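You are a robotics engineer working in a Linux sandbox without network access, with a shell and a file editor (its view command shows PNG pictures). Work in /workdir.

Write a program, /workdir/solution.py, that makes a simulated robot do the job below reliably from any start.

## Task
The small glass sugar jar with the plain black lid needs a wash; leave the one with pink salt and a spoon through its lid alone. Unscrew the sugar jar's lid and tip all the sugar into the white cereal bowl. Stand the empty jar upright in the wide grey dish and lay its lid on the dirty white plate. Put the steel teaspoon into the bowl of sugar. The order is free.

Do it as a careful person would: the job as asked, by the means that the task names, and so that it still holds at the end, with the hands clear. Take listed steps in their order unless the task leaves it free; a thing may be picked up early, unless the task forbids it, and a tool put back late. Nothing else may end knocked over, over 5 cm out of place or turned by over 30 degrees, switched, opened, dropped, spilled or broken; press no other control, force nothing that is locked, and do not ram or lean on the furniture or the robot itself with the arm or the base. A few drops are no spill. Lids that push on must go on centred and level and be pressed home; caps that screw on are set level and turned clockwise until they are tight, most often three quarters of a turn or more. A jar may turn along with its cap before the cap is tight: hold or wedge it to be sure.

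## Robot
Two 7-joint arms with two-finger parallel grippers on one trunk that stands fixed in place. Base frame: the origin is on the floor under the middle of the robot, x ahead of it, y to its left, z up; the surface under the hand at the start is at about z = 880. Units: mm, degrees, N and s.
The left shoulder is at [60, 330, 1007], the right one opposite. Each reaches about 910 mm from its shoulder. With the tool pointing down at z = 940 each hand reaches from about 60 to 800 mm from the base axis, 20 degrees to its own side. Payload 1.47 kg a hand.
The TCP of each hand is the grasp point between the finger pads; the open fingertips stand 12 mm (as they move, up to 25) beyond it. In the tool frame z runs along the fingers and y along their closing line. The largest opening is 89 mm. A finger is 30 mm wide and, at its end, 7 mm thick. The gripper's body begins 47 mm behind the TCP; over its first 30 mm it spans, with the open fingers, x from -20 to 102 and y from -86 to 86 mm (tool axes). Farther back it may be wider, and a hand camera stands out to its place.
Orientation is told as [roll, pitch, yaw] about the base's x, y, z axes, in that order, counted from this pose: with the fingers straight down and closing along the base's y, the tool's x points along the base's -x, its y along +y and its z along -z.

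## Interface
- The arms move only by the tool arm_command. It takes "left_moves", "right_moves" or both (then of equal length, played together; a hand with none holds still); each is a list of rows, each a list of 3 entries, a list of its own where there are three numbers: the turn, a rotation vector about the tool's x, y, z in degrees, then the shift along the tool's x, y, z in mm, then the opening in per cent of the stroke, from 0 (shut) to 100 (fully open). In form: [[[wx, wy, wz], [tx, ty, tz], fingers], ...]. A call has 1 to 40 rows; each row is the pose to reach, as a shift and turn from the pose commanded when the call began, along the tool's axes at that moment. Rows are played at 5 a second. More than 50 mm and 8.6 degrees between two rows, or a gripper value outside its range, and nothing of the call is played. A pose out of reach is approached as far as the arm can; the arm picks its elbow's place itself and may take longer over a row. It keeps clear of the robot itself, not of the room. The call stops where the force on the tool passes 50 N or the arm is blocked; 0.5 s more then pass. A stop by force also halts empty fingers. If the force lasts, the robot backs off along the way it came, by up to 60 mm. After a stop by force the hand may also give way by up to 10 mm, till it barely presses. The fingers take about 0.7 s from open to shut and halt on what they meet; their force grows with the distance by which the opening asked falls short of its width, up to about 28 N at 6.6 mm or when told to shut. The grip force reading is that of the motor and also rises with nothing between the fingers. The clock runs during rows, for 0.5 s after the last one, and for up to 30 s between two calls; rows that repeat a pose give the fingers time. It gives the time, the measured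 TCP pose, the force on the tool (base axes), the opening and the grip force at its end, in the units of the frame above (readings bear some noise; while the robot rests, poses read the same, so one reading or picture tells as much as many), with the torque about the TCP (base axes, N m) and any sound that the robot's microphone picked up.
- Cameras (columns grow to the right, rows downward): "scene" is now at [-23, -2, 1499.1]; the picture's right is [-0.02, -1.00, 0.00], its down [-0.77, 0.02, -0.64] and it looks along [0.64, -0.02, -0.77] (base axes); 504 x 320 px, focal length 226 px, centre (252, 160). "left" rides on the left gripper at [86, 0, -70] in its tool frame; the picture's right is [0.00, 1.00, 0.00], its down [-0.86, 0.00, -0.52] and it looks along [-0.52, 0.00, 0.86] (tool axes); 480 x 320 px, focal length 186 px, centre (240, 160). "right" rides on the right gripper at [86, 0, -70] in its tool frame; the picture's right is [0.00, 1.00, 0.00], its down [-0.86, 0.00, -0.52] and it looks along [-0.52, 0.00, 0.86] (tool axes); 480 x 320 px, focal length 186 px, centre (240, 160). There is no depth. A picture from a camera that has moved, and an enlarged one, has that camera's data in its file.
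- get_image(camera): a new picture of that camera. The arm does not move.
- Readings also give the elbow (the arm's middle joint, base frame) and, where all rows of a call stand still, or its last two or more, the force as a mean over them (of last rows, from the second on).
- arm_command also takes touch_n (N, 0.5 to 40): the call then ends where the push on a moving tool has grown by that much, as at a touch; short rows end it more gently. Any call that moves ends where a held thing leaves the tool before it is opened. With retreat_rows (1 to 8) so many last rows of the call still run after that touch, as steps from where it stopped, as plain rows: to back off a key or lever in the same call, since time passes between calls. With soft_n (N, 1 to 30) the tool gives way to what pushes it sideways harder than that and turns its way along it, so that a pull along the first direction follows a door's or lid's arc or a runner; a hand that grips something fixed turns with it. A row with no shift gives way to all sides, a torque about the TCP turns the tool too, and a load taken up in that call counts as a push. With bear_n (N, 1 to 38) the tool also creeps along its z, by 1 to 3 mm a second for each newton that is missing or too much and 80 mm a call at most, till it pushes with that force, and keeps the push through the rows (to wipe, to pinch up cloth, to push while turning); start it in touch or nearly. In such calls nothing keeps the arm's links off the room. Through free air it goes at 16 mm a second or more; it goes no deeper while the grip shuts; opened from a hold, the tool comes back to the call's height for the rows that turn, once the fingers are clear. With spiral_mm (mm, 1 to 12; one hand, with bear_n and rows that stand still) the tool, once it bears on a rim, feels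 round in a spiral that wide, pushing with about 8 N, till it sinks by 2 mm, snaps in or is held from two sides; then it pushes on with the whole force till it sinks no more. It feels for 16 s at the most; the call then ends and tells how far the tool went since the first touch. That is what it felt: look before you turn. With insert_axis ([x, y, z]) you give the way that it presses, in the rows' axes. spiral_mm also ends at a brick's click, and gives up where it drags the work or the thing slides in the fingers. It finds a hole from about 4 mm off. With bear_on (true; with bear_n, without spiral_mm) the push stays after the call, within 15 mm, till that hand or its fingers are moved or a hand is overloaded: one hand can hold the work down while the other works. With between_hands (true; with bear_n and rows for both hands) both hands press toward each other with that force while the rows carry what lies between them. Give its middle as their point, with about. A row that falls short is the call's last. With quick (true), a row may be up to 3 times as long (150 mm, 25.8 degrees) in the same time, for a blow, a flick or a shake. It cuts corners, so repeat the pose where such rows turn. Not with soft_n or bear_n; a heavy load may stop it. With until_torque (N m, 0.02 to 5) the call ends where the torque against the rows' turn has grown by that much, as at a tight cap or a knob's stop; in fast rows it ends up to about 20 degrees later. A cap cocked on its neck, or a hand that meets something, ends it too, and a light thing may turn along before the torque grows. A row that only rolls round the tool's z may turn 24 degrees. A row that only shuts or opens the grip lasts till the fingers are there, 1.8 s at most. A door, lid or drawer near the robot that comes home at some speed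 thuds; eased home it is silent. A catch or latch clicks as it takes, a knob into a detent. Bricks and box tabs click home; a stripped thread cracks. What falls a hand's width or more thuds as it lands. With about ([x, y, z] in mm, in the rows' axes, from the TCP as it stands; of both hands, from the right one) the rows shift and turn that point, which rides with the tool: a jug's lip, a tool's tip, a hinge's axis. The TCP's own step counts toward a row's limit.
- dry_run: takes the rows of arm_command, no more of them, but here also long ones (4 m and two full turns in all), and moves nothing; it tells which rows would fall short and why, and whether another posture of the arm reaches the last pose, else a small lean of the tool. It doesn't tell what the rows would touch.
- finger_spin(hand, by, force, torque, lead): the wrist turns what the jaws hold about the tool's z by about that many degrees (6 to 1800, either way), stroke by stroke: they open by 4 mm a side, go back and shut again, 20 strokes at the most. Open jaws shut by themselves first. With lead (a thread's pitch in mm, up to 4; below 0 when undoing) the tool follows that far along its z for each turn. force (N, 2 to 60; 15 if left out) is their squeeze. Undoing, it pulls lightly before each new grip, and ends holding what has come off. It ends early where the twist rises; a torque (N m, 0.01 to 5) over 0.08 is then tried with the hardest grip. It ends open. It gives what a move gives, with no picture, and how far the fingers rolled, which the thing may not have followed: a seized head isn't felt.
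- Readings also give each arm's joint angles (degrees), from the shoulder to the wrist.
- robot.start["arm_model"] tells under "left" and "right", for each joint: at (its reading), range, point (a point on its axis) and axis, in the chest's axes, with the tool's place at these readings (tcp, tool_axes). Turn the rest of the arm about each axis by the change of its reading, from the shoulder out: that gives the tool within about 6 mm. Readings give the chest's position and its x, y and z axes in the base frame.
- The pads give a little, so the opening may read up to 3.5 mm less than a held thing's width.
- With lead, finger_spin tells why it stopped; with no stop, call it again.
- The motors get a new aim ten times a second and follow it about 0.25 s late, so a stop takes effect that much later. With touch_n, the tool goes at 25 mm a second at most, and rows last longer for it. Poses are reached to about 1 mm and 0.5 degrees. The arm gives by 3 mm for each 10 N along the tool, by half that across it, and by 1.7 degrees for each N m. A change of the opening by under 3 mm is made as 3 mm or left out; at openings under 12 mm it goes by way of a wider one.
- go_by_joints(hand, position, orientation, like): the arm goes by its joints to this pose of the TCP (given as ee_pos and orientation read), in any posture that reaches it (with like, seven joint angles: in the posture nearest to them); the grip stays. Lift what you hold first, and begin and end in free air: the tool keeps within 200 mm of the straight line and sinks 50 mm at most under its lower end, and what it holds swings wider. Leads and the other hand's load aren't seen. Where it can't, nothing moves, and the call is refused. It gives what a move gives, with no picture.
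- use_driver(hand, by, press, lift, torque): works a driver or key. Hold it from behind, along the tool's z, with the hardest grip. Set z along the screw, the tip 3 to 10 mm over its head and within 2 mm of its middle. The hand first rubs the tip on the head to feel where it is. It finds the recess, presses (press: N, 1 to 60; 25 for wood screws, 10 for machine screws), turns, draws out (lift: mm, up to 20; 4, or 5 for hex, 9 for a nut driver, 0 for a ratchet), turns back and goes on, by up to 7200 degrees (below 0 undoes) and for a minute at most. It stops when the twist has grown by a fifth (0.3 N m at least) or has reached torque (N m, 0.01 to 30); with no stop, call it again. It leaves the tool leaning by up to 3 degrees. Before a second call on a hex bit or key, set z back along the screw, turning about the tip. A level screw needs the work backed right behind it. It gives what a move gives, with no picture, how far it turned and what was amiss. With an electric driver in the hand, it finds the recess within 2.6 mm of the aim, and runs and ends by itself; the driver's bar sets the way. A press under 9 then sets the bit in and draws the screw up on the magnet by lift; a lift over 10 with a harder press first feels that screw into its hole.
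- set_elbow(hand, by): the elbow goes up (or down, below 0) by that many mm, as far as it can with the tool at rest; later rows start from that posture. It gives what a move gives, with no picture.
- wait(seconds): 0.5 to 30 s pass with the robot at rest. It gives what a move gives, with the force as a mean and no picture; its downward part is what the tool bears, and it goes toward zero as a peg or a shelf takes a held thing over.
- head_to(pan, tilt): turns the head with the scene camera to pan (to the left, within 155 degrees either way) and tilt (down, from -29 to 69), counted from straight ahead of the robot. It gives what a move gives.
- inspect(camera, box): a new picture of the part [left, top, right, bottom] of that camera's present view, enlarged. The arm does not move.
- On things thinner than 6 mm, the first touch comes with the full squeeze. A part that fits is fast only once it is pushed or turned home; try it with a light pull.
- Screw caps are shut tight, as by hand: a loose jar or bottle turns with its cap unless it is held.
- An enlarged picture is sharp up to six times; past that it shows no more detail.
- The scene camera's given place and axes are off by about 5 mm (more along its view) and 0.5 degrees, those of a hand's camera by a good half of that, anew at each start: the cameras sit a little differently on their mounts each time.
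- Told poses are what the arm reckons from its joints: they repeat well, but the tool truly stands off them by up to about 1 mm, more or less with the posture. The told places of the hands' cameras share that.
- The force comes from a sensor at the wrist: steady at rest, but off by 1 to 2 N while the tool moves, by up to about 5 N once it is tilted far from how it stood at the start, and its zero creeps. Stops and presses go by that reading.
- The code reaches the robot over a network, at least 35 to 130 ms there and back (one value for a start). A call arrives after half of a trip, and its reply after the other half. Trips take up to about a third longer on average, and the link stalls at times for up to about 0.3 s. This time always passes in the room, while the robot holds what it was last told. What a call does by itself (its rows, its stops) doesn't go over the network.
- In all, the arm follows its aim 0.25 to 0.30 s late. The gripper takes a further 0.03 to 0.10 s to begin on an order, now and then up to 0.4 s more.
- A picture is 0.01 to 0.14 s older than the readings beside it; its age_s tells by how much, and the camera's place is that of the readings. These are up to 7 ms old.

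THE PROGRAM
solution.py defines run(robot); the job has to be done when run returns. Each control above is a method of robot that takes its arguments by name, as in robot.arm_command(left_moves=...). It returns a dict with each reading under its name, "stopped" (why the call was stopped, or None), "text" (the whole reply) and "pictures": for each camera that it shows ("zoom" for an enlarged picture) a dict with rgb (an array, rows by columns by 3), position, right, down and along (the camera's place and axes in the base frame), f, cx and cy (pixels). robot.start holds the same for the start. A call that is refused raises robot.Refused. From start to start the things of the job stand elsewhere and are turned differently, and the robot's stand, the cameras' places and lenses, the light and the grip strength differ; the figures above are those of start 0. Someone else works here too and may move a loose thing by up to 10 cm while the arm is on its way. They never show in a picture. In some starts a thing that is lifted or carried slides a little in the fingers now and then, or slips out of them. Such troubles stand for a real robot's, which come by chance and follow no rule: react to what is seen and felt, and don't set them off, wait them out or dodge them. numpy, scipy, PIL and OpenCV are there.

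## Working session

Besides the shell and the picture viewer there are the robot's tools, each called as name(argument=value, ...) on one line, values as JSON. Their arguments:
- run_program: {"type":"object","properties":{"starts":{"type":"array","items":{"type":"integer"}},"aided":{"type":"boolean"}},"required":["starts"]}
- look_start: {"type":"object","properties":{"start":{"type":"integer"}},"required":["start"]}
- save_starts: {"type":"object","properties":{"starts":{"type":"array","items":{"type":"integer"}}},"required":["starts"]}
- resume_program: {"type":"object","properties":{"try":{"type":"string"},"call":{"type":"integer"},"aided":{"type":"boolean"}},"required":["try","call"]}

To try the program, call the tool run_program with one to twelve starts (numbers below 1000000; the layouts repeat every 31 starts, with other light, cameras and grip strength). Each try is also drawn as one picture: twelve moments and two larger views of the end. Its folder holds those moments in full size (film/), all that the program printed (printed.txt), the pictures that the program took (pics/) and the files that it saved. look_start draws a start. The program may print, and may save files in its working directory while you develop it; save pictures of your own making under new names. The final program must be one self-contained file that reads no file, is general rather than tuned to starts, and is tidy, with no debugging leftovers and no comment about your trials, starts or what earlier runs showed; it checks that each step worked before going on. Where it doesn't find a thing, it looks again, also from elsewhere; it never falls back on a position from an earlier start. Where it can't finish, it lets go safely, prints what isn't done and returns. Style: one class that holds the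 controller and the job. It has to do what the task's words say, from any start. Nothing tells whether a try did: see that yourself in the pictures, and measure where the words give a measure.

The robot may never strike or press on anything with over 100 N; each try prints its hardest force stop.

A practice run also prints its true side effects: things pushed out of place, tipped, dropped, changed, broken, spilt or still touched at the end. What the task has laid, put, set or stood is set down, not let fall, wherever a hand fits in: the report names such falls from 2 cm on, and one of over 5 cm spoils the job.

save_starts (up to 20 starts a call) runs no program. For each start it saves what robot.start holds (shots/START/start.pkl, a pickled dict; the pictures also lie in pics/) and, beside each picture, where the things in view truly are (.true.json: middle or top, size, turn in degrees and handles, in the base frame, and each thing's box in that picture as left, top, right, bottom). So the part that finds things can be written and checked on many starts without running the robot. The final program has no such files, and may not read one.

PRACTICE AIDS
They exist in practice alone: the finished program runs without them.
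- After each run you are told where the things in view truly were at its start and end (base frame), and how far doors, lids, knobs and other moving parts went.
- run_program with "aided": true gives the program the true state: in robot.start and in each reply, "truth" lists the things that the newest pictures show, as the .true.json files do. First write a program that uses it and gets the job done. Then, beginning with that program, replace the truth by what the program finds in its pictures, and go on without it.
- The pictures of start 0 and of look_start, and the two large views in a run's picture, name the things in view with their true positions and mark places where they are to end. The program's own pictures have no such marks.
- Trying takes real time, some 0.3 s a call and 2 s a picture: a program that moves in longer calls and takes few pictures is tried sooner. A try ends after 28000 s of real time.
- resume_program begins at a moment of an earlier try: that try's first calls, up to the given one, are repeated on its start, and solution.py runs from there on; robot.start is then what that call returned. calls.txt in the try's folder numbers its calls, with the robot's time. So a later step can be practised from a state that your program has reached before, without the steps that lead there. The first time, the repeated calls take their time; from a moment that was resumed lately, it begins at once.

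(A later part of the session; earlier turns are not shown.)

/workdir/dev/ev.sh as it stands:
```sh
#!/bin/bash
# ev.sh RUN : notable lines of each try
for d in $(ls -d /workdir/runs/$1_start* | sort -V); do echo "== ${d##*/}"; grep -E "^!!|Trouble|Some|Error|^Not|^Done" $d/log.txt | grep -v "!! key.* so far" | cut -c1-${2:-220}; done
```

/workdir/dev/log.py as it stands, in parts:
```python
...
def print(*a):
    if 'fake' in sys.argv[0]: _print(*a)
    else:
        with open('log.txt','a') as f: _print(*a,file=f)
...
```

run_program(starts=[32,33,35,36,43,44,47,48,49,50,51,55], aided=true)

```text
start 32: the program ran to its end; ended at 236 s after 181 calls; force stops 0; side effects: none; picture: runs/017_start32/film.png
truly, at the start (base frame, mm): sugar jar middle [607.0, -54.0, 932.0], turned 29.0 degrees; cereal bowl middle [316.0, 156.0, 914.0], turned -94.0 degrees; pasta bowl middle [351.0, -406.0, 902.0], turned 83.0 degrees; sugar jar lid middle [607.0, -54.0, 981.0], turned 29.0 degrees; lunch plate middle [593.0, 208.0, 890.0], turned 119.0 degrees; teaspoon middle [604.0, -167.0, 887.0], turned 175.0 degrees; sponge middle [550.0, -305.0, 896.0]; lid middle [530.0, 438.0, 996.0], turned -60.0 degrees
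truly, at the end (base frame, mm): sugar jar middle [353.0, -403.0, 939.0], turned 43.0 degrees; cereal bowl middle [316.0, 156.0, 914.0], turned -94.0 degrees; pasta bowl middle [351.0, -406.0, 902.0], turned 83.0 degrees; sugar jar lid middle [590.0, 207.0, 896.0], turned -86.0 degrees; lunch plate middle [593.0, 208.0, 890.0], turned 119.0 degrees; teaspoon middle [303.0, 179.0, 928.0], turned -69.0 degrees; lid middle [530.0, 438.0, 996.0], turned -60.0 degrees; steel pot clip middle [705.0, -587.0, 1259.0], turned -90.0 degrees; frother plunger middle [705.0, -614.0, 1232.0], turned -90.0 degrees; cutlery caddy middle [717.0, -618.0, 1212.0], turned -90.0 degrees; plastic spoon middle [741.0, -604.0, 1234.0], turned 10.0 degrees; juice box middle [530.0, 438.0, 939.0], turned -60.0 degrees
truly, parts that move: kettle lid turns from 0 (shut) to 82 (open) degrees: -0 at the start, -0 to -0 on the way, -0 at the end; spray bottle trigger turns from 0 (shut) to 20 (open) degrees: -0 at the start, -0 to -0 on the way, -0 at the end; kettle switch turns from 0 (shut) to 14 (open) degrees: 0 at the start, 0 to 0 on the way, 0 at the end; tea drawer slides from 0 (shut) to 420 (open) mm: 0 at the start, 0 to 0 on the way, 0 at the end; toaster browning dial turns from 0 (shut) to 250 (open) degrees: 100 at the start, 100 to 100 on the way, 100 at the end; cutlery drawer slides from 0 (shut) to 420 (open) mm: 0 at the start, 0 to 0 on the way, 0 at the end; utensil drawer slides from 0 (shut) to 420 (open) mm: 0 at the start, 0 to 0 on the way, 0 at the end

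start 33: the program ran to its end; ended at 275 s after 204 calls; force stops 0; side effects: none; picture: runs/017_start33/film.png
truly, at the start (base frame, mm): sugar jar middle [677.0, 38.0, 932.0], turned -101.0 degrees; cereal bowl middle [424.0, 248.0, 914.0], turned 63.0 degrees; pasta bowl middle [383.0, -297.0, 902.0], turned -80.0 degrees; sugar jar lid middle [677.0, 38.0, 981.0], turned -101.0 degrees; lunch plate middle [655.0, 300.0, 890.0], turned -90.0 degrees; teaspoon middle [661.0, -109.0, 887.0], turned -6.0 degrees; lid middle [580.0, 438.0, 996.0], turned -60.0 degrees; juice box middle [580.0, 438.0, 939.0], turned -60.0 degrees
truly, at the end (base frame, mm): sugar jar middle [385.0, -305.0, 939.0], turned -122.0 degrees; cereal bowl middle [424.0, 248.0, 914.0], turned 63.0 degrees; pasta bowl middle [383.0, -297.0, 902.0], turned -80.0 degrees; sugar jar lid middle [657.0, 307.0, 896.0], turned 71.0 degrees; lunch plate middle [655.0, 300.0, 890.0], turned -90.0 degrees; teaspoon middle [447.0, 263.0, 927.0], turned -150.0 degrees; lid middle [580.0, 438.0, 996.0], turned -60.0 degrees; steel pot clip middle [755.0, -587.0, 1259.0], turned -90.0 degrees; frother plunger middle [755.0, -614.0, 1232.0], turned -90.0 degrees
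truly, parts that move: toaster lever slides from 0 (shut) to 76 (open) mm: -0 at the start, -0 to -0 on the way, -0 at the end; toaster browning dial turns from 0 (shut) to 250 (open) degrees: 100 at the start, 100 to 100 on the way, 100 at the end; kettle lid turns from 0 (shut) to 82 (open) degrees: -0 at the start, -0 to -0 on the way, -0 at the end; kettle switch turns from 0 (shut) to 14 (open) degrees: 0 at the start, 0 to 0 on the way, 0 at the end; tea drawer slides from 0 (shut) to 420 (open) mm: 0 at the start, 0 to 0 on the way, 0 at the end; cutlery drawer slides from 0 (shut) to 420 (open) mm: 0 at the start, 0 to 0 on the way, 0 at the end; toaster cancel button slides from 0 (shut) to 2 (open) mm: -0 at the start, -0 to -0 on the way, -0 at the end; utensil drawer slides from 0 (shut) to 420 (open) mm: 0 at the start, 0 to 0 on the way, 0 at the end

start 35: the program ran to its end; ended at 284 s after 212 calls; force stops 0; side effects: none; picture: runs/017_start35/film.png
truly, at the start (base frame, mm): sugar jar middle [294.0, -153.0, 932.0], turned -144.0 degrees; cereal bowl middle [476.0, -91.0, 914.0], turned 161.0 degrees; pasta bowl middle [341.0, -376.0, 902.0], turned -102.0 degrees; sugar jar lid middle [294.0, -153.0, 981.0], turned -144.0 degrees; lunch plate middle [547.0, 165.0, 890.0], turned -19.0 degrees; teaspoon middle [623.0, -137.0, 887.0], turned -106.0 degrees; lid middle [530.0, 338.0, 996.0], turned -60.0 degrees; kettle lid middle [841.0, 114.0, 1095.0], turned to -0.0 degrees (shut 0.0, open 82.0); juice box middle [530.0, 338.0, 939.0], turned -60.0 degrees; kettle switch middle [743.0, 62.0, 918.0], turned to 0.0 degrees (shut 0.0, open 14.0)
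truly, at the end (base frame, mm): sugar jar middle [343.0, -375.0, 939.0], turned 157.0 degrees; cereal bowl middle [476.0, -91.0, 914.0], turned 161.0 degrees; pasta bowl middle [341.0, -376.0, 902.0], turned -102.0 degrees; sugar jar lid middle [548.0, 164.0, 896.0], turned 74.0 degrees; lunch plate middle [547.0, 165.0, 890.0], turned -19.0 degrees; teaspoon middle [491.0, -113.0, 927.0], turned 122.0 degrees; lid middle [530.0, 338.0, 996.0], turned -60.0 degrees; steel pot clip middle [705.0, -688.0, 1259.0], turned -90.0 degrees; frother plunger middle [705.0, -714.0, 1232.0], turned -90.0 degrees; juice box middle [530.0, 338.0, 939.0], turned -60.0 degrees
truly, parts that move: kettle lid turns from 0 (shut) to 82 (open) degrees: -0 at the start, -0 to -0 on the way, -0 at the end; kettle switch turns from 0 (shut) to 14 (open) degrees: 0 at the start, 0 to 0 on the way, 0 at the end; toaster browning dial turns from 0 (shut) to 250 (open) degrees: 100 at the start, 100 to 100 on the way, 100 at the end; toaster lever slides from 0 (shut) to 76 (open) mm: -0 at the start, -0 to -0 on the way, -0 at the end; kitchen scale tare button slides from 0 (shut) to 2 (open) mm: -0 at the start, -0 to -0 on the way, -0 at the end; tea drawer slides from 0 (shut) to 420 (open) mm: 0 at the start, 0 to 0 on the way, 0 at the end; cutlery drawer slides from 0 (shut) to 420 (open) mm: 0 at the start, 0 to 0 on the way, 0 at the end; spray bottle trigger turns from 0 (shut) to 20 (open) degrees: -0 at the start, -0 to -0 on the way, -0 at the end

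start 36: the program ran to its end; ended at 243 s after 181 calls; force stops 0; side effects: none; picture: runs/017_start36/film.png
truly, at the start (base frame, mm): sugar jar middle [468.0, -6.0, 932.0], turned -95.0 degrees; cereal bowl middle [628.0, 11.0, 914.0], turned 7.0 degrees; pasta bowl middle [451.0, -431.0, 902.0], turned -11.0 degrees; sugar jar lid middle [468.0, -6.0, 981.0], turned -95.0 degrees; lunch plate middle [705.0, 250.0, 890.0], turned -90.0 degrees; teaspoon middle [700.0, -147.0, 887.0], turned 29.0 degrees
truly, at the end (base frame, mm): sugar jar middle [452.0, -433.0, 939.0], turned -136.0 degrees; cereal bowl middle [628.0, 11.0, 914.0], turned 7.0 degrees; pasta bowl middle [451.0, -431.0, 902.0], turned -11.0 degrees; sugar jar lid middle [703.0, 250.0, 896.0], turned 0.0 degrees; lunch plate middle [705.0, 250.0, 890.0], turned -90.0 degrees; teaspoon middle [659.0, 12.0, 928.0], turned -179.0 degrees; lid middle [630.0, 388.0, 996.0], turned -60.0 degrees
truly, parts that move: cutlery drawer slides from 0 (shut) to 420 (open) mm: 0 at the start, 0 to 0 on the way, 0 at the end; tea drawer slides from 0 (shut) to 420 (open) mm: 0 at the start, 0 to 0 on the way, 0 at the end; kettle switch turns from 0 (shut) to 14 (open) degrees: 0 at the start, 0 to 0 on the way, 0 at the end; toaster browning dial turns from 0 (shut) to 250 (open) degrees: 100 at the start, 100 to 100 on the way, 100 at the end; kettle lid turns from 0 (shut) to 82 (open) degrees: -0 at the start, -0 to -0 on the way, -0 at the end; toaster lever slides from 0 (shut) to 76 (open) mm: -0 at the start, -0 to -0 on the way, -0 at the end; toaster cancel button slides from 0 (shut) to 2 (open) mm: -0 at the start, -0 to -0 on the way, -0 at the end; utensil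 drawer slides from 0 (shut) to 420 (open) mm: 0 at the start, 0 to 0 on the way, 0 at the end

start 43: the program ran to its end; ended at 296 s after 221 calls; force stops 0; side effects: none; picture: runs/017_start43/film.png
truly, at the start (base frame, mm): sugar jar middle [562.0, -144.0, 932.0], turned 143.0 degrees; cereal bowl middle [520.0, 16.0, 914.0], turned 161.0 degrees; pasta bowl middle [470.0, -370.0, 902.0], turned -90.0 degrees; sugar jar lid middle [562.0, -144.0, 981.0], turned 143.0 degrees; lunch plate middle [705.0, 250.0, 890.0], turned -90.0 degrees; teaspoon middle [680.0, -163.0, 887.0], turned -130.0 degrees
truly, at the end (base frame, mm): sugar jar middle [472.0, -372.0, 939.0], turned 115.0 degrees; cereal bowl middle [513.0, 16.0, 914.0], turned 150.0 degrees; pasta bowl middle [470.0, -370.0, 902.0], turned -90.0 degrees; sugar jar lid middle [705.0, 252.0, 896.0], turned -72.0 degrees; lunch plate middle [705.0, 250.0, 890.0], turned -90.0 degrees; teaspoon middle [498.0, 55.0, 931.0], turned -62.0 degrees; lid middle [630.0, 388.0, 996.0], turned -60.0 degrees
truly, parts that move: cutlery drawer slides from 0 (shut) to 420 (open) mm: 0 at the start, 0 to 0 on the way, 0 at the end; tea drawer slides from 0 (shut) to 420 (open) mm: 0 at the start, 0 to 0 on the way, 0 at the end; kettle switch turns from 0 (shut) to 14 (open) degrees: 0 at the start, 0 to 0 on the way, 0 at the end; toaster browning dial turns from 0 (shut) to 250 (open) degrees: 100 at the start, 100 to 100 on the way, 100 at the end; kettle lid turns from 0 (shut) to 82 (open) degrees: -0 at the start, -0 to -0 on the way, -0 at the end; toaster lever slides from 0 (shut) to 76 (open) mm: -0 at the start, -0 to -0 on the way, -0 at the end; toaster cancel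 button slides from 0 (shut) to 2 (open) mm: -0 at the start, -0 to -0 on the way, -0 at the end; utensil drawer slides from 0 (shut) to 420 (open) mm: 0 at the start, 0 to 0 on the way, 0 at the end

start 44: the program ran to its end; ended at 246 s after 174 calls; force stops 0; side effects: none; picture: runs/017_start44/film.png
truly, at the start (base frame, mm): sugar jar middle [439.0, -113.0, 932.0], turned -142.0 degrees; cereal bowl middle [713.0, -53.0, 914.0], turned 44.0 degrees; pasta bowl middle [495.0, -548.0, 902.0], turned 12.0 degrees; sugar jar lid middle [439.0, -113.0, 981.0], turned -142.0 degrees; lunch plate middle [755.0, 200.0, 890.0], turned -90.0 degrees; teaspoon middle [758.0, -219.0, 887.0], turned 179.0 degrees; lid middle [680.0, 338.0, 996.0], turned -60.0 degrees
truly, at the end (base frame, mm): sugar jar middle [493.0, -541.0, 939.0], turned 155.0 degrees; cereal bowl middle [713.0, -53.0, 914.0], turned 44.0 degrees; pasta bowl middle [495.0, -548.0, 902.0], turned 12.0 degrees; sugar jar lid middle [748.0, 205.0, 896.0], turned -4.0 degrees; lunch plate middle [755.0, 200.0, 890.0], turned -90.0 degrees; teaspoon middle [723.0, -27.0, 927.0], turned -111.0 degrees
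truly, parts that move: cutlery drawer slides from 0 (shut) to 420 (open) mm: 0 at the start, 0 to 0 on the way, 0 at the end; tea drawer slides from 0 (shut) to 420 (open) mm: 0 at the start, 0 to 0 on the way, 0 at the end; toaster browning dial turns from 0 (shut) to 250 (open) degrees: 100 at the start, 100 to 100 on the way, 100 at the end; kettle switch turns from 0 (shut) to 14 (open) degrees: 0 at the start, 0 to 0 on the way, 0 at the end; kettle lid turns from 0 (shut) to 82 (open) degrees: -0 at the start, -0 to -0 on the way, -0 at the end; toaster lever slides from 0 (shut) to 76 (open) mm: -0 at the start, -0 to -0 on the way, -0 at the end; utensil drawer slides from 0 (shut) to 420 (open) mm: 0 at the start, 0 to 0 on the way, 0 at the end; spray bottle trigger turns from 0 (shut) to 20 (open) degrees: -0 at the start, -0 to -0 on the way, -0 at the end

start 47: the program ran to its end; ended at 238 s after 172 calls; force stops 0; side effects: none; picture: runs/017_start47/film.png
truly, at the start (base frame, mm): sugar jar middle [549.0, 61.0, 932.0], turned 168.0 degrees; cereal bowl middle [320.0, 257.0, 914.0], turned 40.0 degrees; pasta bowl middle [354.0, -453.0, 902.0], turned -94.0 degrees; sugar jar lid middle [549.0, 61.0, 981.0], turned 168.0 degrees; lunch plate middle [605.0, 300.0, 890.0], turned -90.0 degrees; teaspoon middle [622.0, -61.0, 887.0], turned -76.0 degrees; sponge middle [550.0, -305.0, 896.0]; plastic beaker middle [645.0, -404.0, 977.0], turned -90.0 degrees; plastic beaker middle [645.0, -404.0, 943.0], turned -90.0 degrees
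truly, at the end (base frame, mm): sugar jar middle [353.0, -452.0, 939.0], turned 162.0 degrees; cereal bowl middle [320.0, 257.0, 914.0], turned 40.0 degrees; pasta bowl middle [354.0, -453.0, 902.0], turned -94.0 degrees; sugar jar lid middle [602.0, 298.0, 896.0], turned 41.0 degrees; lunch plate middle [605.0, 300.0, 890.0], turned -90.0 degrees; teaspoon middle [318.0, 281.0, 927.0], turned -88.0 degrees; lid middle [530.0, 438.0, 996.0], turned -60.0 degrees; steel pot clip middle [705.0, -587.0, 1259.0], turned -90.0 degrees; frother plunger middle [705.0, -614.0, 1232.0], turned -90.0 degrees; cutlery caddy middle [717.0, -618.0, 1212.0], turned -90.0 degrees; juice box middle [530.0, 438.0, 939.0], turned -60.0 degrees
truly, parts that move: toaster browning dial turns from 0 (shut) to 250 (open) degrees: 100 at the start, 100 to 100 on the way, 100 at the end; toaster lever slides from 0 (shut) to 76 (open) mm: -0 at the start, -0 to -0 on the way, -0 at the end; kettle lid turns from 0 (shut) to 82 (open) degrees: -0 at the start, -0 to -0 on the way, -0 at the end; spray bottle trigger turns from 0 (shut) to 20 (open) degrees: -0 at the start, -0 to -0 on the way, -0 at the end; tea drawer slides from 0 (shut) to 420 (open) mm: 0 at the start, 0 to 0 on the way, 0 at the end; kettle switch turns from 0 (shut) to 14 (open) degrees: 0 at the start, 0 to 0 on the way, 0 at the end; cutlery drawer slides from 0 (shut) to 420 (open) mm: 0 at the start, 0 to 0 on the way, 0 at the end; utensil drawer slides from 0 (shut) to 420 (open) mm: 0 at the start, 0 to 0 on the way, 0 at the end

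start 48: the program ran to its end; ended at 337 s after 248 calls; force stops 0; side effects: cereal bowl was pushed out of place; picture: runs/017_start48/film.png
truly, at the start (base frame, mm): sugar jar middle [415.0, -138.0, 932.0], turned 96.0 degrees; cereal bowl middle [417.0, 156.0, 914.0], turned 105.0 degrees; pasta bowl middle [450.0, -580.0, 902.0], turned -11.0 degrees; sugar jar lid middle [415.0, -138.0, 981.0], turned 96.0 degrees; lunch plate middle [705.0, 250.0, 890.0], turned -90.0 degrees; teaspoon middle [718.0, -139.0, 887.0], turned 13.0 degrees
truly, at the end (base frame, mm): sugar jar middle [460.0, -577.0, 939.0], turned 48.0 degrees; cereal bowl middle [428.0, 233.0, 914.0], turned 110.0 degrees; pasta bowl middle [450.0, -580.0, 902.0], turned -11.0 degrees; sugar jar lid middle [706.0, 248.0, 896.0], turned -56.0 degrees; lunch plate middle [705.0, 250.0, 890.0], turned -90.0 degrees; teaspoon middle [414.0, 254.0, 926.0], turned -49.0 degrees; lid middle [630.0, 388.0, 996.0], turned -60.0 degrees
truly, parts that move: cutlery drawer slides from 0 (shut) to 420 (open) mm: 0 at the start, 0 to 0 on the way, 0 at the end; tea drawer slides from 0 (shut) to 420 (open) mm: 0 at the start, 0 to 0 on the way, 0 at the end; toaster browning dial turns from 0 (shut) to 250 (open) degrees: 100 at the start, 100 to 100 on the way, 100 at the end; kettle switch turns from 0 (shut) to 14 (open) degrees: 0 at the start, 0 to 0 on the way, 0 at the end; kettle lid turns from 0 (shut) to 82 (open) degrees: -0 at the start, -0 to -0 on the way, -0 at the end; toaster lever slides from 0 (shut) to 76 (open) mm: -0 at the start, -0 to -0 on the way, -0 at the end; toaster cancel button slides from 0 (shut) to 2 (open) mm: -0 at the start,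 -0 to -0 on the way, -0 at the end; utensil drawer slides from 0 (shut) to 420 (open) mm: 0 at the start, 0 to 0 on the way, 0 at the end

start 49: the program ran to its end; ended at 233 s after 175 calls; force stops 0; side effects: none; picture: runs/017_start49/film.png
truly, at the start (base frame, mm): sugar jar middle [345.0, -175.0, 932.0], turned 97.0 degrees; cereal bowl middle [591.0, 53.0, 914.0], turned 97.0 degrees; pasta bowl middle [408.0, -529.0, 902.0], turned -95.0 degrees; sugar jar lid middle [345.0, -175.0, 981.0], turned 97.0 degrees; lunch plate middle [655.0, 250.0, 890.0], turned -90.0 degrees; teaspoon middle [570.0, -152.0, 887.0], turned 121.0 degrees; lid middle [580.0, 388.0, 996.0], turned -60.0 degrees
truly, at the end (base frame, mm): sugar jar middle [412.0, -521.0, 939.0], turned 40.0 degrees; cereal bowl middle [591.0, 53.0, 914.0], turned 97.0 degrees; pasta bowl middle [408.0, -529.0, 902.0], turned -95.0 degrees; sugar jar lid middle [660.0, 260.0, 896.0], turned -8.0 degrees; lunch plate middle [655.0, 250.0, 890.0], turned -90.0 degrees; teaspoon middle [623.0, 57.0, 929.0], turned -167.0 degrees; lid middle [580.0, 388.0, 996.0], turned -60.0 degrees
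truly, parts that move: cutlery drawer slides from 0 (shut) to 420 (open) mm: 0 at the start, 0 to 0 on the way, 0 at the end; tea drawer slides from 0 (shut) to 420 (open) mm: 0 at the start, 0 to 0 on the way, 0 at the end; toaster browning dial turns from 0 (shut) to 250 (open) degrees: 100 at the start, 100 to 100 on the way, 100 at the end; kettle switch turns from 0 (shut) to 14 (open) degrees: 0 at the start, 0 to 0 on the way, 0 at the end; kettle lid turns from 0 (shut) to 82 (open) degrees: -0 at the start, -0 to -0 on the way, -0 at the end; toaster lever slides from 0 (shut) to 76 (open) mm: -0 at the start, -0 to -0 on the way, -0 at the end; utensil drawer slides from 0 (shut) to 420 (open) mm: 0 at the start, 0 to 0 on the way, 0 at the end

start 50: the program ran to its end; ended at 243 s after 182 calls; force stops 0; side effects: none; picture: runs/017_start50/film.png
truly, at the start (base frame, mm): sugar jar middle [449.0, -82.0, 932.0], turned 164.0 degrees; cereal bowl middle [598.0, -105.0, 914.0], turned -175.0 degrees; pasta bowl middle [505.0, -658.0, 902.0], turned -151.0 degrees; sugar jar lid middle [449.0, -82.0, 981.0], turned 164.0 degrees; lunch plate middle [747.0, 172.0, 890.0], turned 173.0 degrees; teaspoon middle [783.0, -65.0, 887.0], turned -22.0 degrees
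truly, at the end (base frame, mm): sugar jar middle [507.0, -656.0, 939.0], turned 86.0 degrees; cereal bowl middle [598.0, -105.0, 914.0], turned -175.0 degrees; pasta bowl middle [505.0, -658.0, 902.0], turned -151.0 degrees; sugar jar lid middle [748.0, 174.0, 896.0], turned 51.0 degrees; lunch plate middle [747.0, 172.0, 890.0], turned 173.0 degrees; teaspoon middle [624.0, -122.0, 929.0], turned 142.0 degrees
truly, parts that move: cutlery drawer slides from 0 (shut) to 420 (open) mm: 0 at the start, 0 to 0 on the way, 0 at the end; tea drawer slides from 0 (shut) to 420 (open) mm: 0 at the start, 0 to 0 on the way, 0 at the end; toaster browning dial turns from 0 (shut) to 250 (open) degrees: 100 at the start, 100 to 100 on the way, 100 at the end; kettle switch turns from 0 (shut) to 14 (open) degrees: 0 at the start, 0 to 0 on the way, 0 at the end; kettle lid turns from 0 (shut) to 82 (open) degrees: -0 at the start, -0 to -0 on the way, -0 at the end; toaster lever slides from 0 (shut) to 76 (open) mm: -0 at the start, -0 to -0 on the way, -0 at the end; utensil drawer slides from 0 (shut) to 420 (open) mm: 0 at the start, 0 to 0 on the way, 0 at the end; spray bottle trigger turns from 0 (shut) to 20 (open) degrees: -0 at the start, -0 to -0 on the way, -0 at the end

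start 51: the program ran to its end; ended at 249 s after 189 calls; force stops 0; side effects: none; picture: runs/017_start51/film.png
truly, at the start (base frame, mm): sugar jar middle [287.0, -113.0, 932.0], turned 101.0 degrees; cereal bowl middle [347.0, 71.0, 914.0], turned 146.0 degrees; pasta bowl middle [340.0, -383.0, 902.0], turned 1.0 degrees; sugar jar lid middle [287.0, -113.0, 981.0], turned 101.0 degrees; lunch plate middle [605.0, 300.0, 890.0], turned -90.0 degrees; teaspoon middle [557.0, -125.0, 887.0], turned 149.0 degrees; sponge middle [550.0, -305.0, 896.0]
truly, at the end (base frame, mm): sugar jar middle [340.0, -378.0, 939.0], turned 65.0 degrees; cereal bowl middle [347.0, 71.0, 914.0], turned 146.0 degrees; pasta bowl middle [340.0, -383.0, 902.0], turned 1.0 degrees; sugar jar lid middle [603.0, 295.0, 896.0], turned -142.0 degrees; lunch plate middle [605.0, 300.0, 890.0], turned -90.0 degrees; teaspoon middle [323.0, 57.0, 928.0], turned 22.0 degrees; lid middle [530.0, 438.0, 996.0], turned -60.0 degrees; steel pot clip middle [705.0, -588.0, 1259.0], turned -90.0 degrees; frother plunger middle [705.0, -614.0, 1232.0], turned -90.0 degrees; cutlery caddy middle [717.0, -618.0, 1212.0], turned -90.0 degrees; plastic spoon middle [741.0, -604.0, 1234.0], turned 10.0 degrees; juice box middle [530.0, 438.0, 939.0], turned -60.0 degrees
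truly, parts that move: toaster lever slides from 0 (shut) to 76 (open) mm: -0 at the start, -0 to -0 on the way, -0 at the end; kettle lid turns from 0 (shut) to 82 (open) degrees: -0 at the start, -0 to -0 on the way, -0 at the end; toaster browning dial turns from 0 (shut) to 250 (open) degrees: 100 at the start, 100 to 100 on the way, 100 at the end; cutlery drawer slides from 0 (shut) to 420 (open) mm: 0 at the start, 0 to 0 on the way, 0 at the end; tea drawer slides from 0 (shut) to 420 (open) mm: 0 at the start, 0 to 0 on the way, 0 at the end; kettle switch turns from 0 (shut) to 14 (open) degrees: 0 at the start, 0 to 0 on the way, 0 at the end; spray bottle trigger turns from 0 (shut) to 20 (open) degrees: -0 at the start, -0 to -0 on the way, -0 at the end; utensil drawer slides from 0 (shut) to 420 (open) mm: 0 at the start, 0 to 0 on the way, 0 at the end

start 55: the program ran to its end; ended at 351 s after 263 calls; force stops 0; side effects: none; picture: runs/017_start55/film.png
truly, at the start (base frame, mm): sugar jar middle [558.0, -133.0, 932.0], turned 55.0 degrees; cereal bowl middle [405.0, -78.0, 914.0], turned 87.0 degrees; pasta bowl middle [398.0, -549.0, 902.0], turned 72.0 degrees; sugar jar lid middle [558.0, -133.0, 981.0], turned 55.0 degrees; lunch plate middle [605.0, 250.0, 890.0], turned -90.0 degrees; teaspoon middle [580.0, -222.0, 887.0], turned 2.0 degrees
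truly, at the end (base frame, mm): sugar jar middle [398.0, -552.0, 939.0], turned 2.0 degrees; cereal bowl middle [405.0, -78.0, 914.0], turned 87.0 degrees; pasta bowl middle [398.0, -549.0, 902.0], turned 72.0 degrees; sugar jar lid middle [610.0, 245.0, 896.0], turned -16.0 degrees; lunch plate middle [605.0, 250.0, 890.0], turned -90.0 degrees; teaspoon middle [388.0, -60.0, 927.0], turned -47.0 degrees; lid middle [530.0, 388.0, 996.0], turned -60.0 degrees; steel pot clip middle [705.0, -637.0, 1259.0], turned -90.0 degrees; frother plunger middle [705.0, -664.0, 1232.0], turned -90.0 degrees; juice box middle [530.0, 388.0, 939.0], turned -60.0 degrees; cutlery caddy middle [717.0, -668.0, 1212.0], turned -90.0 degrees
truly, parts that move: toaster browning dial turns from 0 (shut) to 250 (open) degrees: 100 at the start, 100 to 100 on the way, 100 at the end; toaster lever slides from 0 (shut) to 76 (open) mm: -0 at the start, -0 to -0 on the way, -0 at the end; kettle lid turns from 0 (shut) to 82 (open) degrees: -0 at the start, -0 to -0 on the way, -0 at the end; spray bottle trigger turns from 0 (shut) to 20 (open) degrees: -0 at the start, -0 to -0 on the way, -0 at the end; tea drawer slides from 0 (shut) to 420 (open) mm: 0 at the start, 0 to 0 on the way, 0 at the end; kettle switch turns from 0 (shut) to 14 (open) degrees: 0 at the start, 0 to 0 on the way, 0 at the end; cutlery drawer slides from 0 (shut) to 420 (open) mm: 0 at the start, 0 to 0 on the way, 0 at the end; utensil drawer slides from 0 (shut) to 420 (open) mm: 0 at the start, 0 to 0 on the way, 0 at the end
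```

```bash
cd /workdir && bash dev/ev.sh 017 200
```

```text
== 017_start32
!! key 93.1 left hand out of reach, approached as far as the arm can row 3 (row 3: the arm is stretched; short by 8.0 mm and 0.0 degrees)
!! handle 0.89 controls ['0.20', '0.20'] pic 50
Done 235.3
== 017_start33
!! handle 0.85 controls ['0.08', '0.12'] pic 57
Done 274.7
== 017_start35
!! stopped 224.3 stopped in row 2 (right hand): the held thing left the tool; the commanded pose is now the measured one
Trouble: the spoon slipped out of the right hand.
!! handle 0.80 controls ['0.09', '0.14'] pic 59
Done 283.7
== 017_start36
!! handle 0.80 controls ['0.19', '0.08'] pic 50
Done 242.8
== 017_start43
Trouble: the right arm found no way.
!! poor spoon err [-4.5, -0.2] 2.0 score 0.41 shown 0.28 26 survey
!! handle 0.86 controls ['0.18', '0.22'] pic 58
Done 296.1
== 017_start44
!! handle 0.78 controls ['0.11', '0.20'] pic 50
Done 245.5
== 017_start47
!! handle 0.74 controls ['0.24', '0.08'] pic 50
Done 237.4
== 017_start48
!! dry run refused right 142.5 ['row 10, 11 (row 10: the arm would meet the other arm; short by 17.0 mm and 18.0 degrees; no clear posture reaches the last pose from here; it does with the tool turned
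!! stopped 147.8 stopped in row 5 (right hand): the held thing left the tool; the commanded pose is now the measured one
Trouble: the jar slipped out of the right hand.
!! poor jar err [7.4, -0.6] 0 score 0.39 shown 3.00 18 survey
!! poor jar err [6.9, -0.9] 0 score 0.39 shown 3.00 19 survey
!! poor jar err [7.0, -0.8] 0 score 0.36 shown 4.47 21 survey
!! poor jar err [-411.1, -529.7] 0 score 0.47 shown 5.00 22 survey
!! poor jar err [3.3, -0.7] 0 score 0.44 shown 6.47 23 survey
!! poor jar err [2.2, -3.6] 0 score 0.46 shown 1.00 27 hold_jar/close_in
!! MOVED bowl [417.0, 156.0, 914.0] [428.0, 233.0, 914.0] 0 t 229.4 hand dist before [501, 315] after [501, 138] ['pour', 'g', 'approach', 'g', 'move']
!! handle 0.70 controls ['0.28', '0.17'] pic 67
Done 336.9
== 017_start49
!! poor dish err [-0.7, 23.1] 0 score 0.85 shown 1.27 17 stand_jar/approach
!! poor spoon err [-7.8, 9.8] -0.9 score 0.51 shown 0.78 27 fetch_spoon/close_in
!! handle 0.81 controls ['0.32', '0.20'] pic 50
Done 232.7
== 017_start50
!! handle 0.86 controls ['0.06', '0.11'] pic 50
Done 243.2
== 017_start51
!! handle 0.87 controls ['0.14', '0.28'] pic 57
Done 248.0
== 017_start55
!! swing failed right [33.1, 17.7, 40.5, 99.9, -69.8, 101.0, 86.1] [46.0, 22.6, 40.1, 107.1, -87.7, 100.6, 127.1] 
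!! swing failed right [37.0, 16.3, 38.0, 99.0, -78.8, 104.1, 115.8] [46.0, 22.6, 40.1, 107.1, -87.7, 100.6, 127.1] 
!! swing failed right [36.3, 22.2, 36.4, 100.2, -91.1, 109.3, 125.6] [46.0, 22.6, 40.1, 107.1, -87.7, 100.6, 127.1] 
!! swing failed right [36.3, 22.2, 36.4, 100.2, -91.1, 109.3, 125.6] [46.0, 22.6, 40.1, 107.1, -87.7, 100.6, 127.1] 
Trouble: the right arm found no way.
!! swing failed right [49.4, 27.7, 7.2, 80.3, -51.4, 114.5, 85.1] [73.0, 37.2, 8.5, 79.0, -73.3, 110.0, 122.3] 
!! swing failed right [64.8, 34.0, 8.4, 79.5, -66.1, 111.4, 109.8] [73.0, 37.2, 8.5, 79.0, -73.3, 110.0, 122.3] 
!! swing failed right [60.2, 29.8, 5.4, 78.0, -62.6, 112.1, 112.9] [73.0, 37.2, 8.5, 79.0, -73.3, 110.0, 122.3] 
!! swing failed right [64.5, 30.8, 4.8, 75.9, -70.2, 108.8, 121.3] [73.0, 37.2, 8.5, 79.0, -73.3, 110.0, 122.3] 
Trouble: the right arm found no way.
!! handle 0.89 controls ['0.18', '0.16'] pic 65
Done 350.6
```

```bash
cd /workdir && grep -n "" runs/017_start48/log.txt | sed -n '/dry run refused/,/MOVED/p' | grep -v -E "true (bowl|dish|plate|lid)|find .* survey" | cut -c1-250 | head -70; grep -n "" runs/017_start48/log.txt | grep -A8 MOVED | cut -c1-200
```

```text
109:!! dry run refused right 142.5 ['row 10, 11 (row 10: the arm would meet the other arm; short by 17.0 mm and 18.0 degrees; no clear posture reaches the last pose from here; it does with the tool turned by [8.0, 13.0, 1.0] degrees about the base ax
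110:      plan plan_pour right cost 4.3 [6.6, -0.3, -0.5, -11.2, 21.5, 27.5, -38.9] [-2, 13, 75, 122, -96, 70, 71] 1.7s
111:!! stopped 147.8 stopped in row 5 (right hand): the held thing left the tool; the commanded pose is now the measured one
112:        inhand jar [-76.6, 60.7, 35.8] 0 0.0
113:Trouble: the jar slipped out of the right hand.
114:    149.0 release right [423.5, -82.2, 1016.0] F [0.2, -1.2, -0.2] T [0.08, 0.04, 0.17] w 30.0 0.1 
115:    150.2 shift right [409.7, -77.3, 1070.2] F [0.1, -0.7, 0.0] T [0.06, 0.06, 0.11] w 30.0 0.0 
116:    151.4 shift right [385.9, -95.0, 1110.5] F [0.3, -1.3, -0.3] T [0.08, 0.04, 0.16] w 30.0 0.1 
117:      route right 1 [197]
125:!! poor jar err [7.4, -0.6] 0 score 0.39 shown 3.00 18 survey
127:!! poor jar err [6.9, -0.9] 0 score 0.39 shown 3.00 19 survey
130:      route left 1 [94]
131:      route left 1 [94]
132:      route right 1 [95]
133:      route right 1 [94]
135:!! poor jar err [7.0, -0.8] 0 score 0.36 shown 4.47 21 survey
137:!! poor jar err [-411.1, -529.7] 0 score 0.47 shown 5.00 22 survey
138:      route left 1 [110]
139:      route left 1 [112]
140:      route right 1 [113]
141:      route right 1 [110]
143:!! poor jar err [3.3, -0.7] 0 score 0.44 shown 6.47 23 survey
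144:      plan plan_side left cost 1.6 [-127.2, 59.6] [8, 34, 29, 98, 60, 73, -125] 0.3s
145:      plan plan_pour left cost 2.6 [-106.8, -0.5, -2.6, 3.0, 16.5, 23.3, 30.8] [-26, -8, 15, 134, 61, 101, -84] 1.7s
146:      plan plan_side left cost 6814.7 [-65.2, 80.0, 5.1, 156.3] [67, 80, -3, 25, 0, 3, 3] 1.6s
147:      plan plan_side right cost 1.6 [93.7, 60.2] [-32, -2, 26, 142, 71, 83, -141] 0.3s
148:      plan plan_pour right cost 4.4 [137.1, 0.9, 0.4, -6.3, 12.6, 27.9, 6.4] [-8, 35, 51, 94, 46, 78, -63] 1.6s
149:      plan plan_side right cost 0.9 [48.5, 56.7, 0.0, 9.3] [-98, 21, 42, 118, 55, 80, -132] 1.5s
150:    210.6 release right [329.5, -491.4, 1340.0] F [0.5, -0.8, 0.2] T [0.05, 0.07, 0.13] w 88.4 0.2 
151:      plan plan_side right cost 1.6 [93.1, 62.8] [-33, -2, 26, 142, 72, 83, -141] 0.3s
152:      route right 1 [41]
153:    213.5 approach right [419.1, -210.3, 1067.5] F [0.2, -0.2, 0.2] T [-0.04, 0.01, 0.03] w 88.8 0.0 
154:      find 24 jar hold_jar/approach [415.4, -148.4, 880.0]  score 0.63 shown 3.00 off 4.7 0.1s
155:        true jar err [3.4, -5.4] 0 score 0.63 shown 3.00 24 hold_jar/approach
156:      use jar/r:2 [93.1, 62.8] [-33, -2, 26, 142, 72, 83, -141]
157:    215.1 close_in right [418.2, -190.3, 1030.5] F [0.6, -0.1, 0.3] T [-0.07, 0.02, 0.07] w 88.8 0.1 
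158:      find 25 jar hold_jar/close_in [414.3, -147.5, 880.0]  score 0.59 shown 1.00 off 1.4 0.0s
159:        true jar err [2.3, -4.5] 0 score 0.59 shown 1.00 25 hold_jar/close_in
160:    216.7 close_in right [417.3, -171.3, 993.8] F [0.7, -0.3, 0.4] T [-0.06, 0.03, 0.09] w 88.8 0.1 
161:      find 26 jar hold_jar/close_in [413.1, -146.8, 880.0]  score 0.57 shown 1.00 off 2.8 0.0s
162:        true jar err [1.1, -3.8] 0 score 0.57 shown 1.00 26 hold_jar/close_in
163:    218.0 close_in right [416.0, -152.1, 957.1] F [0.3, -0.3, 0.2] T [-0.03, 0.01, 0.04] w 88.8 0.1 
164:      find 27 jar hold_jar/close_in [414.2, -146.6, 880.0]  score 0.46 shown 1.00 off 2.2 0.0s
165:!! poor jar err [2.2, -3.6] 0 score 0.46 shown 1.00 27 hold_jar/close_in
166:    219.0 hold_jar right [416.1, -152.4, 957.3] F [0.2, -0.1, 0.3] T [-0.06, 0.0, 0.03] w 88.8 0.0 
167:    220.7 grip right [416.1, -152.3, 957.5] F [0.5, -0.3, -0.1] T [0.01, 0.02, 0.04] w 65.1 27.7 
168:        inhand jar [-40.7, -0.1, 23.8] 0 64.4
169:    222.4 lift_jar right [415.8, -152.0, 979.1] F [0.4, -0.3, -1.5] T [-0.05, 0.02, 0.05] w 64.4 27.6 
170:      plan plan_pour right cost 4.5 [85.3, 0.2, -0.0, -6.5, 13.4, 23.1, 19.1] [-24, -5, 72, 128, 113, 38, -76] 1.6s
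171:      route right 1 [10]
172:        inhand jar [-40.6, -0.3, 23.9] 0 64.4
173:!! MOVED bowl [417.0, 156.0, 914.0] [428.0, 233.0, 914.0] 0 t 229.4 hand dist before [501, 315] after [501, 138] ['pour', 'g', 'approach', 'g', 'move']
173:!! MOVED bowl [417.0, 156.0, 914.0] [428.0, 233.0, 914.0] 0 t 229.4 hand dist before [501, 315] after [501, 138] ['pour', 'g', 'approach', 'g', 'move']
174:        inhand jar [-42.1, -1.4, 19.1] 9 64.4
175:    229.4 approach right [422.9, 152.8, 1052.0] F [0.4, -0.5, -1.4] T [-0.03, 0.03, 0.07] w 64.4 27.0 
176:      find 28 bowl pour/approach [430.8, 232.6, 880.0]  score 0.58 shown 1.36 off 76.5 0.1s
177:        true bowl err [2.8, -0.4] 0 score 0.58 shown 1.36 28 pour/approach
178:      plan plan_pour right cost 5.0 [102.5, 0.4, -1.8, -1.7, 17.0, 2.2, 95.7] [-6, 25, 62, 110, 77, 34, -67] 1.4s
179:      route right 1 [29]
180:        inhand jar [-41.8, -1.3, 18.7] 10 64.4
181:        inhand jar [-42.3, -0.8, 19.0] 9 64.4
```

View /workdir/runs/017_start48/film.png

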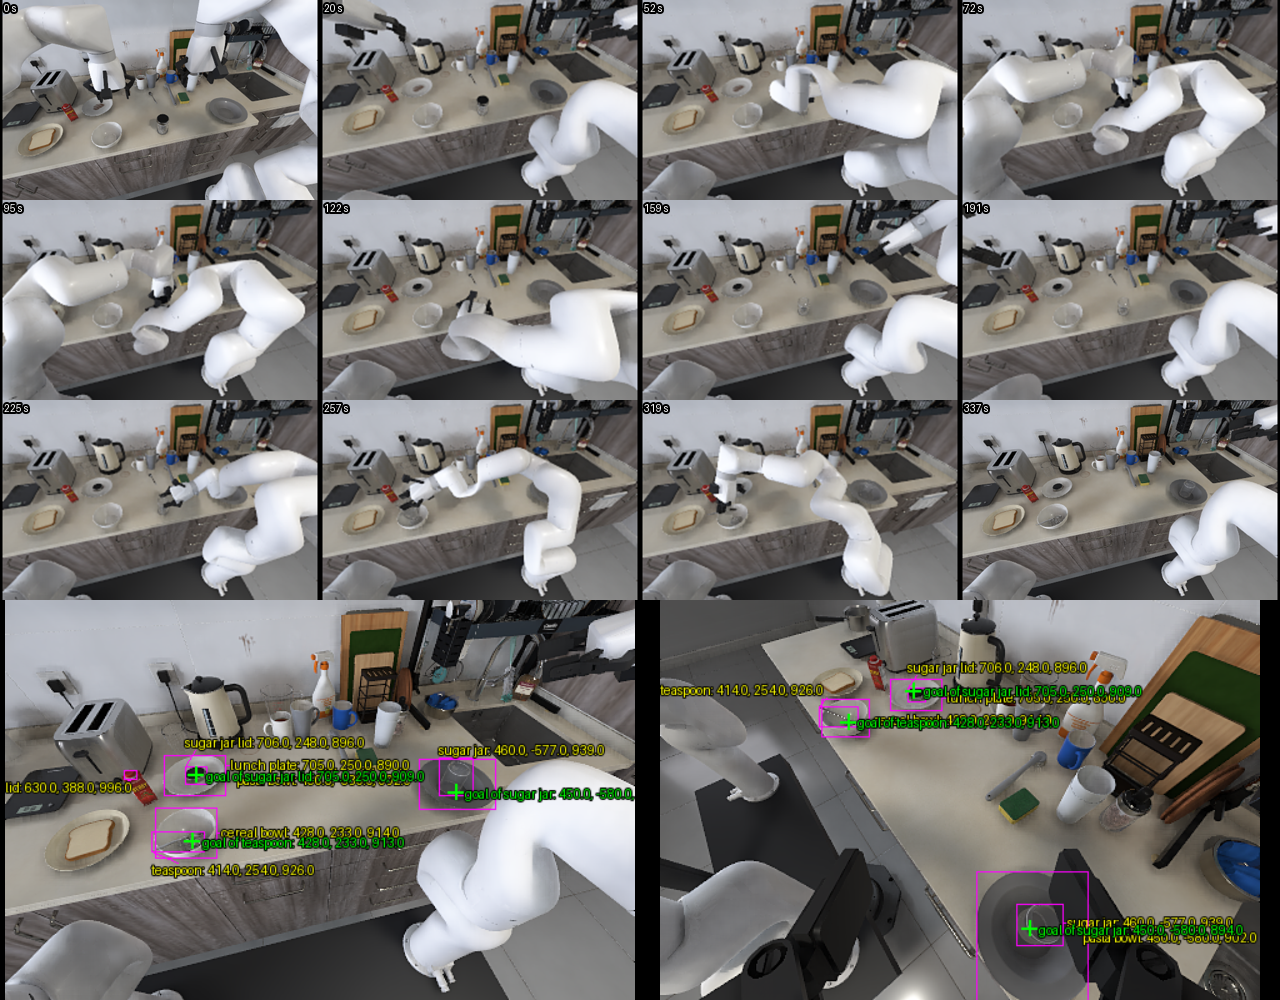

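```bash
cd /workdir && cat > dev/inh.py <<'E'
import glob,re,sys,numpy as np
for f in sorted(glob.glob(f'/workdir/runs/{sys.argv[1]}/log.txt')):
    last=None;out=[];t=''
    for l in open(f):
        m=re.match(r'\s+(\d+\.\d) (\w+) (left|right)',l)
        if m:
            t=m[1]+' '+m[2]
            if m[2]=='grip': last=None
        m=re.search(r'inhand (\w+) (\[.*\]) (\S+) (\S+)',l)
        if m:
            p=np.array(eval(m[2]))
            if last is None or last[0]!=m[1]:
                if m[1]=='jar' and np.abs(p-[-23,0,10]).max()>7: out.append(f'FIRST {m[1]} {p.round()} {t}')
            elif np.abs(p-last[1]).max()>3: out.append(f'{m[1]} {(p-last[1]).round()} tilt {m[3]} w {m[4]} after {t}')
            last=(m[1],p)
    if out: print(f.split('/')[-2],' | '.join(out))
E
python dev/inh.py '01[3-7]_*' | cut -c1-700; sed -n 100,110p runs/017_start48/log.txt | cut -c1-200
```

```text
014_start30 spoon [ 1. -1. -5.] tilt 42 w 7.6 after 189.5 fetch_spoon
014_start5 lid [-0.  0.  4.] tilt 0 w 65.5 after 60.6 unscrew
016_start0 jar [-3.  0.  0.] tilt 6 w 64.4 after 164.9 pour
016_start14 jar [-4.  1.  1.] tilt 4 w 64.0 after 170.9 approach | spoon [-1. 42. 67.] tilt 0 w 0.0 after 219.8 fetch_spoon
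016_start27 lid [-1. -0.  4.] tilt 3 w 65.7 after 98.5 unscrew
016_start7 jar [ 5. -0. -1.] tilt 161 w 64.4 after 147.3 pour | jar [-6. -0.  1.] tilt 6 w 63.9 after 163.8 pour
016_start9 jar [-5.  0. -0.] tilt 4 w 63.9 after 183.7 shake
017_start33 FIRST jar [-20.  -0.  18.] 164.2 grip
017_start43 FIRST jar [-21.  -0.  17.] 168.3 grip
017_start48 jar [-55.  61.  20.] tilt 0 w 0.0 after 142.5 lift_jar | FIRST jar [-41.  -0.  24.] 220.7 grip | jar [-2. -1. -5.] tilt 9 w 64.4 after 222.4 lift_jar
        true jar err [-2.9, 0.8] 0 score 0.62 shown 1.00 13 hold_jar/close_in
    138.9 close_in right [407.0, -135.4, 957.8] F [-0.1, -0.8, -0.2] T [0.04, 0.03, 0.12] w 88.8 0.1 
      find 14 jar hold_jar/close_in [416.6, -134.3, 880.0]  score 0.54 shown 1.00 off 6.4 0.0s
        true jar err [1.6, 3.7] 0 score 0.54 shown 1.00 14 hold_jar/close_in
    139.9 hold_jar right [407.2, -135.7, 957.9] F [0.2, -0.9, -0.5] T [0.03, 0.01, 0.12] w 88.8 0.1 
    141.5 grip right [407.3, -135.3, 958.0] F [-0.2, -1.0, 2.5] T [-0.05, 0.09, 0.1] w 65.5 27.8 
        inhand jar [-21.6, -0.3, 15.9] 0 65.5
    142.5 lift_jar right [407.3, -135.6, 979.5] F [0.4, -1.1, -2.1] T [0.05, 0.04, 0.12] w 65.5 28.1 
      plan plan_pour right cost 3.1 [-19.2, -0.9, -0.5, -12.5, 14.6, 17.1, -43.3] [28, 36, 64, 99, -93, 112, 75] 1.8s
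!! dry run refused right 142.5 ['row 10, 11 (row 10: the arm would meet the other arm; short by 17.0 mm and 18.0 degrees; no clear posture reaches the last pose from here; it does with the tool turned
      plan plan_pour right cost 4.3 [6.6, -0.3, -0.5, -11.2, 21.5, 27.5, -38.9] [-2, 13, 75, 122, -96, 70, 71] 1.7s
```

```bash
cd /workdir && grep -n "" runs/017_start43/log.txt | grep -v -E "true |find |plan plan" | sed -n '1,200p' | grep -B14 -A6 Trouble | cut -c1-200; echo; grep -n "" runs/017_start55/log.txt | grep -v -E "true |find |inhand" | grep -B5 -A2 -m1 "swing failed" | cut -c1-200;  grep -n "" runs/017_start55/log.txt | grep -v -E "true |find |inhand" | grep  -A7 Trouble | cut -c1-200
```

```text
168:        inhand jar [-20.4, -1.0, 16.8] 0 64.3
169:    194.2 pour right [512.3, 15.6, 1052.6] F [-0.5, 0.2, -2.1] T [0.0, -0.11, 0.0] w 64.3 27.7 
172:      route right 1 [14]
173:        inhand jar [-21.0, -0.9, 16.5] 0 64.3
174:      swing failed right [14.6, -1.8, 37.2, 126.7, -93.8, 50.6, 120.9] [-0.0, -2.2, 51.5, 126.6, -93.6, 49.8, 121.2] 
175:      route right 1 [14]
176:        inhand jar [-20.9, -0.9, 16.4] 0 64.3
177:      swing failed right [14.6, -1.8, 37.2, 126.7, -93.8, 50.6, 121.0] [-0.0, -2.2, 51.5, 126.6, -93.6, 49.8, 121.2] 
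178:      route right 1 [14]
179:        inhand jar [-20.9, -0.9, 16.4] 0 64.3
180:      swing failed right [14.6, -1.8, 37.2, 126.7, -93.8, 50.6, 121.0] [-0.0, -2.2, 51.5, 126.6, -93.6, 49.8, 121.2] 
181:      route right 1 [14]
182:        inhand jar [-20.9, -0.9, 16.4] 0 64.3
183:      swing failed right [14.6, -1.8, 37.2, 126.7, -93.8, 50.6, 121.0] [-0.0, -2.2, 51.5, 126.6, -93.6, 49.8, 121.2] 
184:Trouble: the right arm found no way.
185:      route left 1 [4]
186:        inhand jar [-20.9, -0.9, 16.4] 0 64.3
187:        inhand jar [-20.9, -0.9, 16.4] 0 64.3
197:!! poor spoon err [-4.5, -0.2] 2.0 score 0.41 shown 0.28 26 survey
198:      route left 1 [94]
199:        inhand jar [-20.7, -1.0, 16.1] 0 64.3

58:    74.6 stand_jar right [478.7, 52.2, 1067.5] F [-0.2, -0.1, 0.5] T [-0.05, -0.04, 0.0] w 88.8 0.1 
61:      route left 1 [4]
62:    76.5 release right [479.0, 52.3, 1067.1] F [0.0, -0.2, 0.5] T [-0.05, -0.02, -0.01] w 88.8 0.2 
63:      plan plan_side right cost 1.2 [-16.2, 59.3] [44, 33, 35, 110, -96, 96, 138] 0.3s
64:      route right 3 [84, 73, 82]
65:!! swing failed right [33.1, 17.7, 40.5, 99.9, -69.8, 101.0, 86.1] [46.0, 22.6, 40.1, 107.1, -87.7, 100.6, 127.1] 
66:      route right 3 [19, 10, 11]
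67:!! swing failed right [37.0, 16.3, 38.0, 99.0, -78.8, 104.1, 115.8] [46.0, 22.6, 40.1, 107.1, -87.7, 100.6, 127.1] 
72:Trouble: the right arm found no way.
73:      route left 1 [4]
74:      route right 1 [220]
75:      swing failed right [-21.0, -0.4, 2.0, 95.5, 3.2, 120.3, -6.7] [-80.3, -15.0, 0.0, 92.0, 66.0, 128.0, -95.0] 
76:      route right 1 [88]
85:      plan plan_side right cost 10.5 [-37.1, 54.0] [67, 43, 8, 86, -73, 102, 133] 0.3s
86:      plan plan_twist left cost 2.0 [-43.5, 87.9, 0.0] [-28, -9, 55, 113, 8, 73, -56] 0.5s
87:      plan plan_lid left cost 0.3 [-83.3, 0.5, 0.4, 2.2, -0.5] [-37, 30, 55, 101, -27, 63, -57] 1.2s
--
99:Trouble: the right arm found no way.
100:      route left 1 [4]
101:      route right 1 [216]
110:      plan plan_side right cost 10.5 [-15.1, 57.9] [42, 32, 35, 112, -97, 95, 138] 0.3s
111:      plan plan_twist left cost 2.1 [-45.5, 90.5, 0.0] [-35, -11, 61, 113, 11, 73, -38] 0.5s
112:      plan plan_lid left cost 0.5 [-90.6, -0.6, 1.2, 0.7, -16.9] [-47, 45, 74, 99, -46, 73, -53] 1.3s
113:      route left 1 [4]
114:    143.0 release right [315.0, -513.7, 1339.8] F [0.1, 0.1, 0.6] T [-0.04, 0.06, 0.0] w 88.8 0.1 
```

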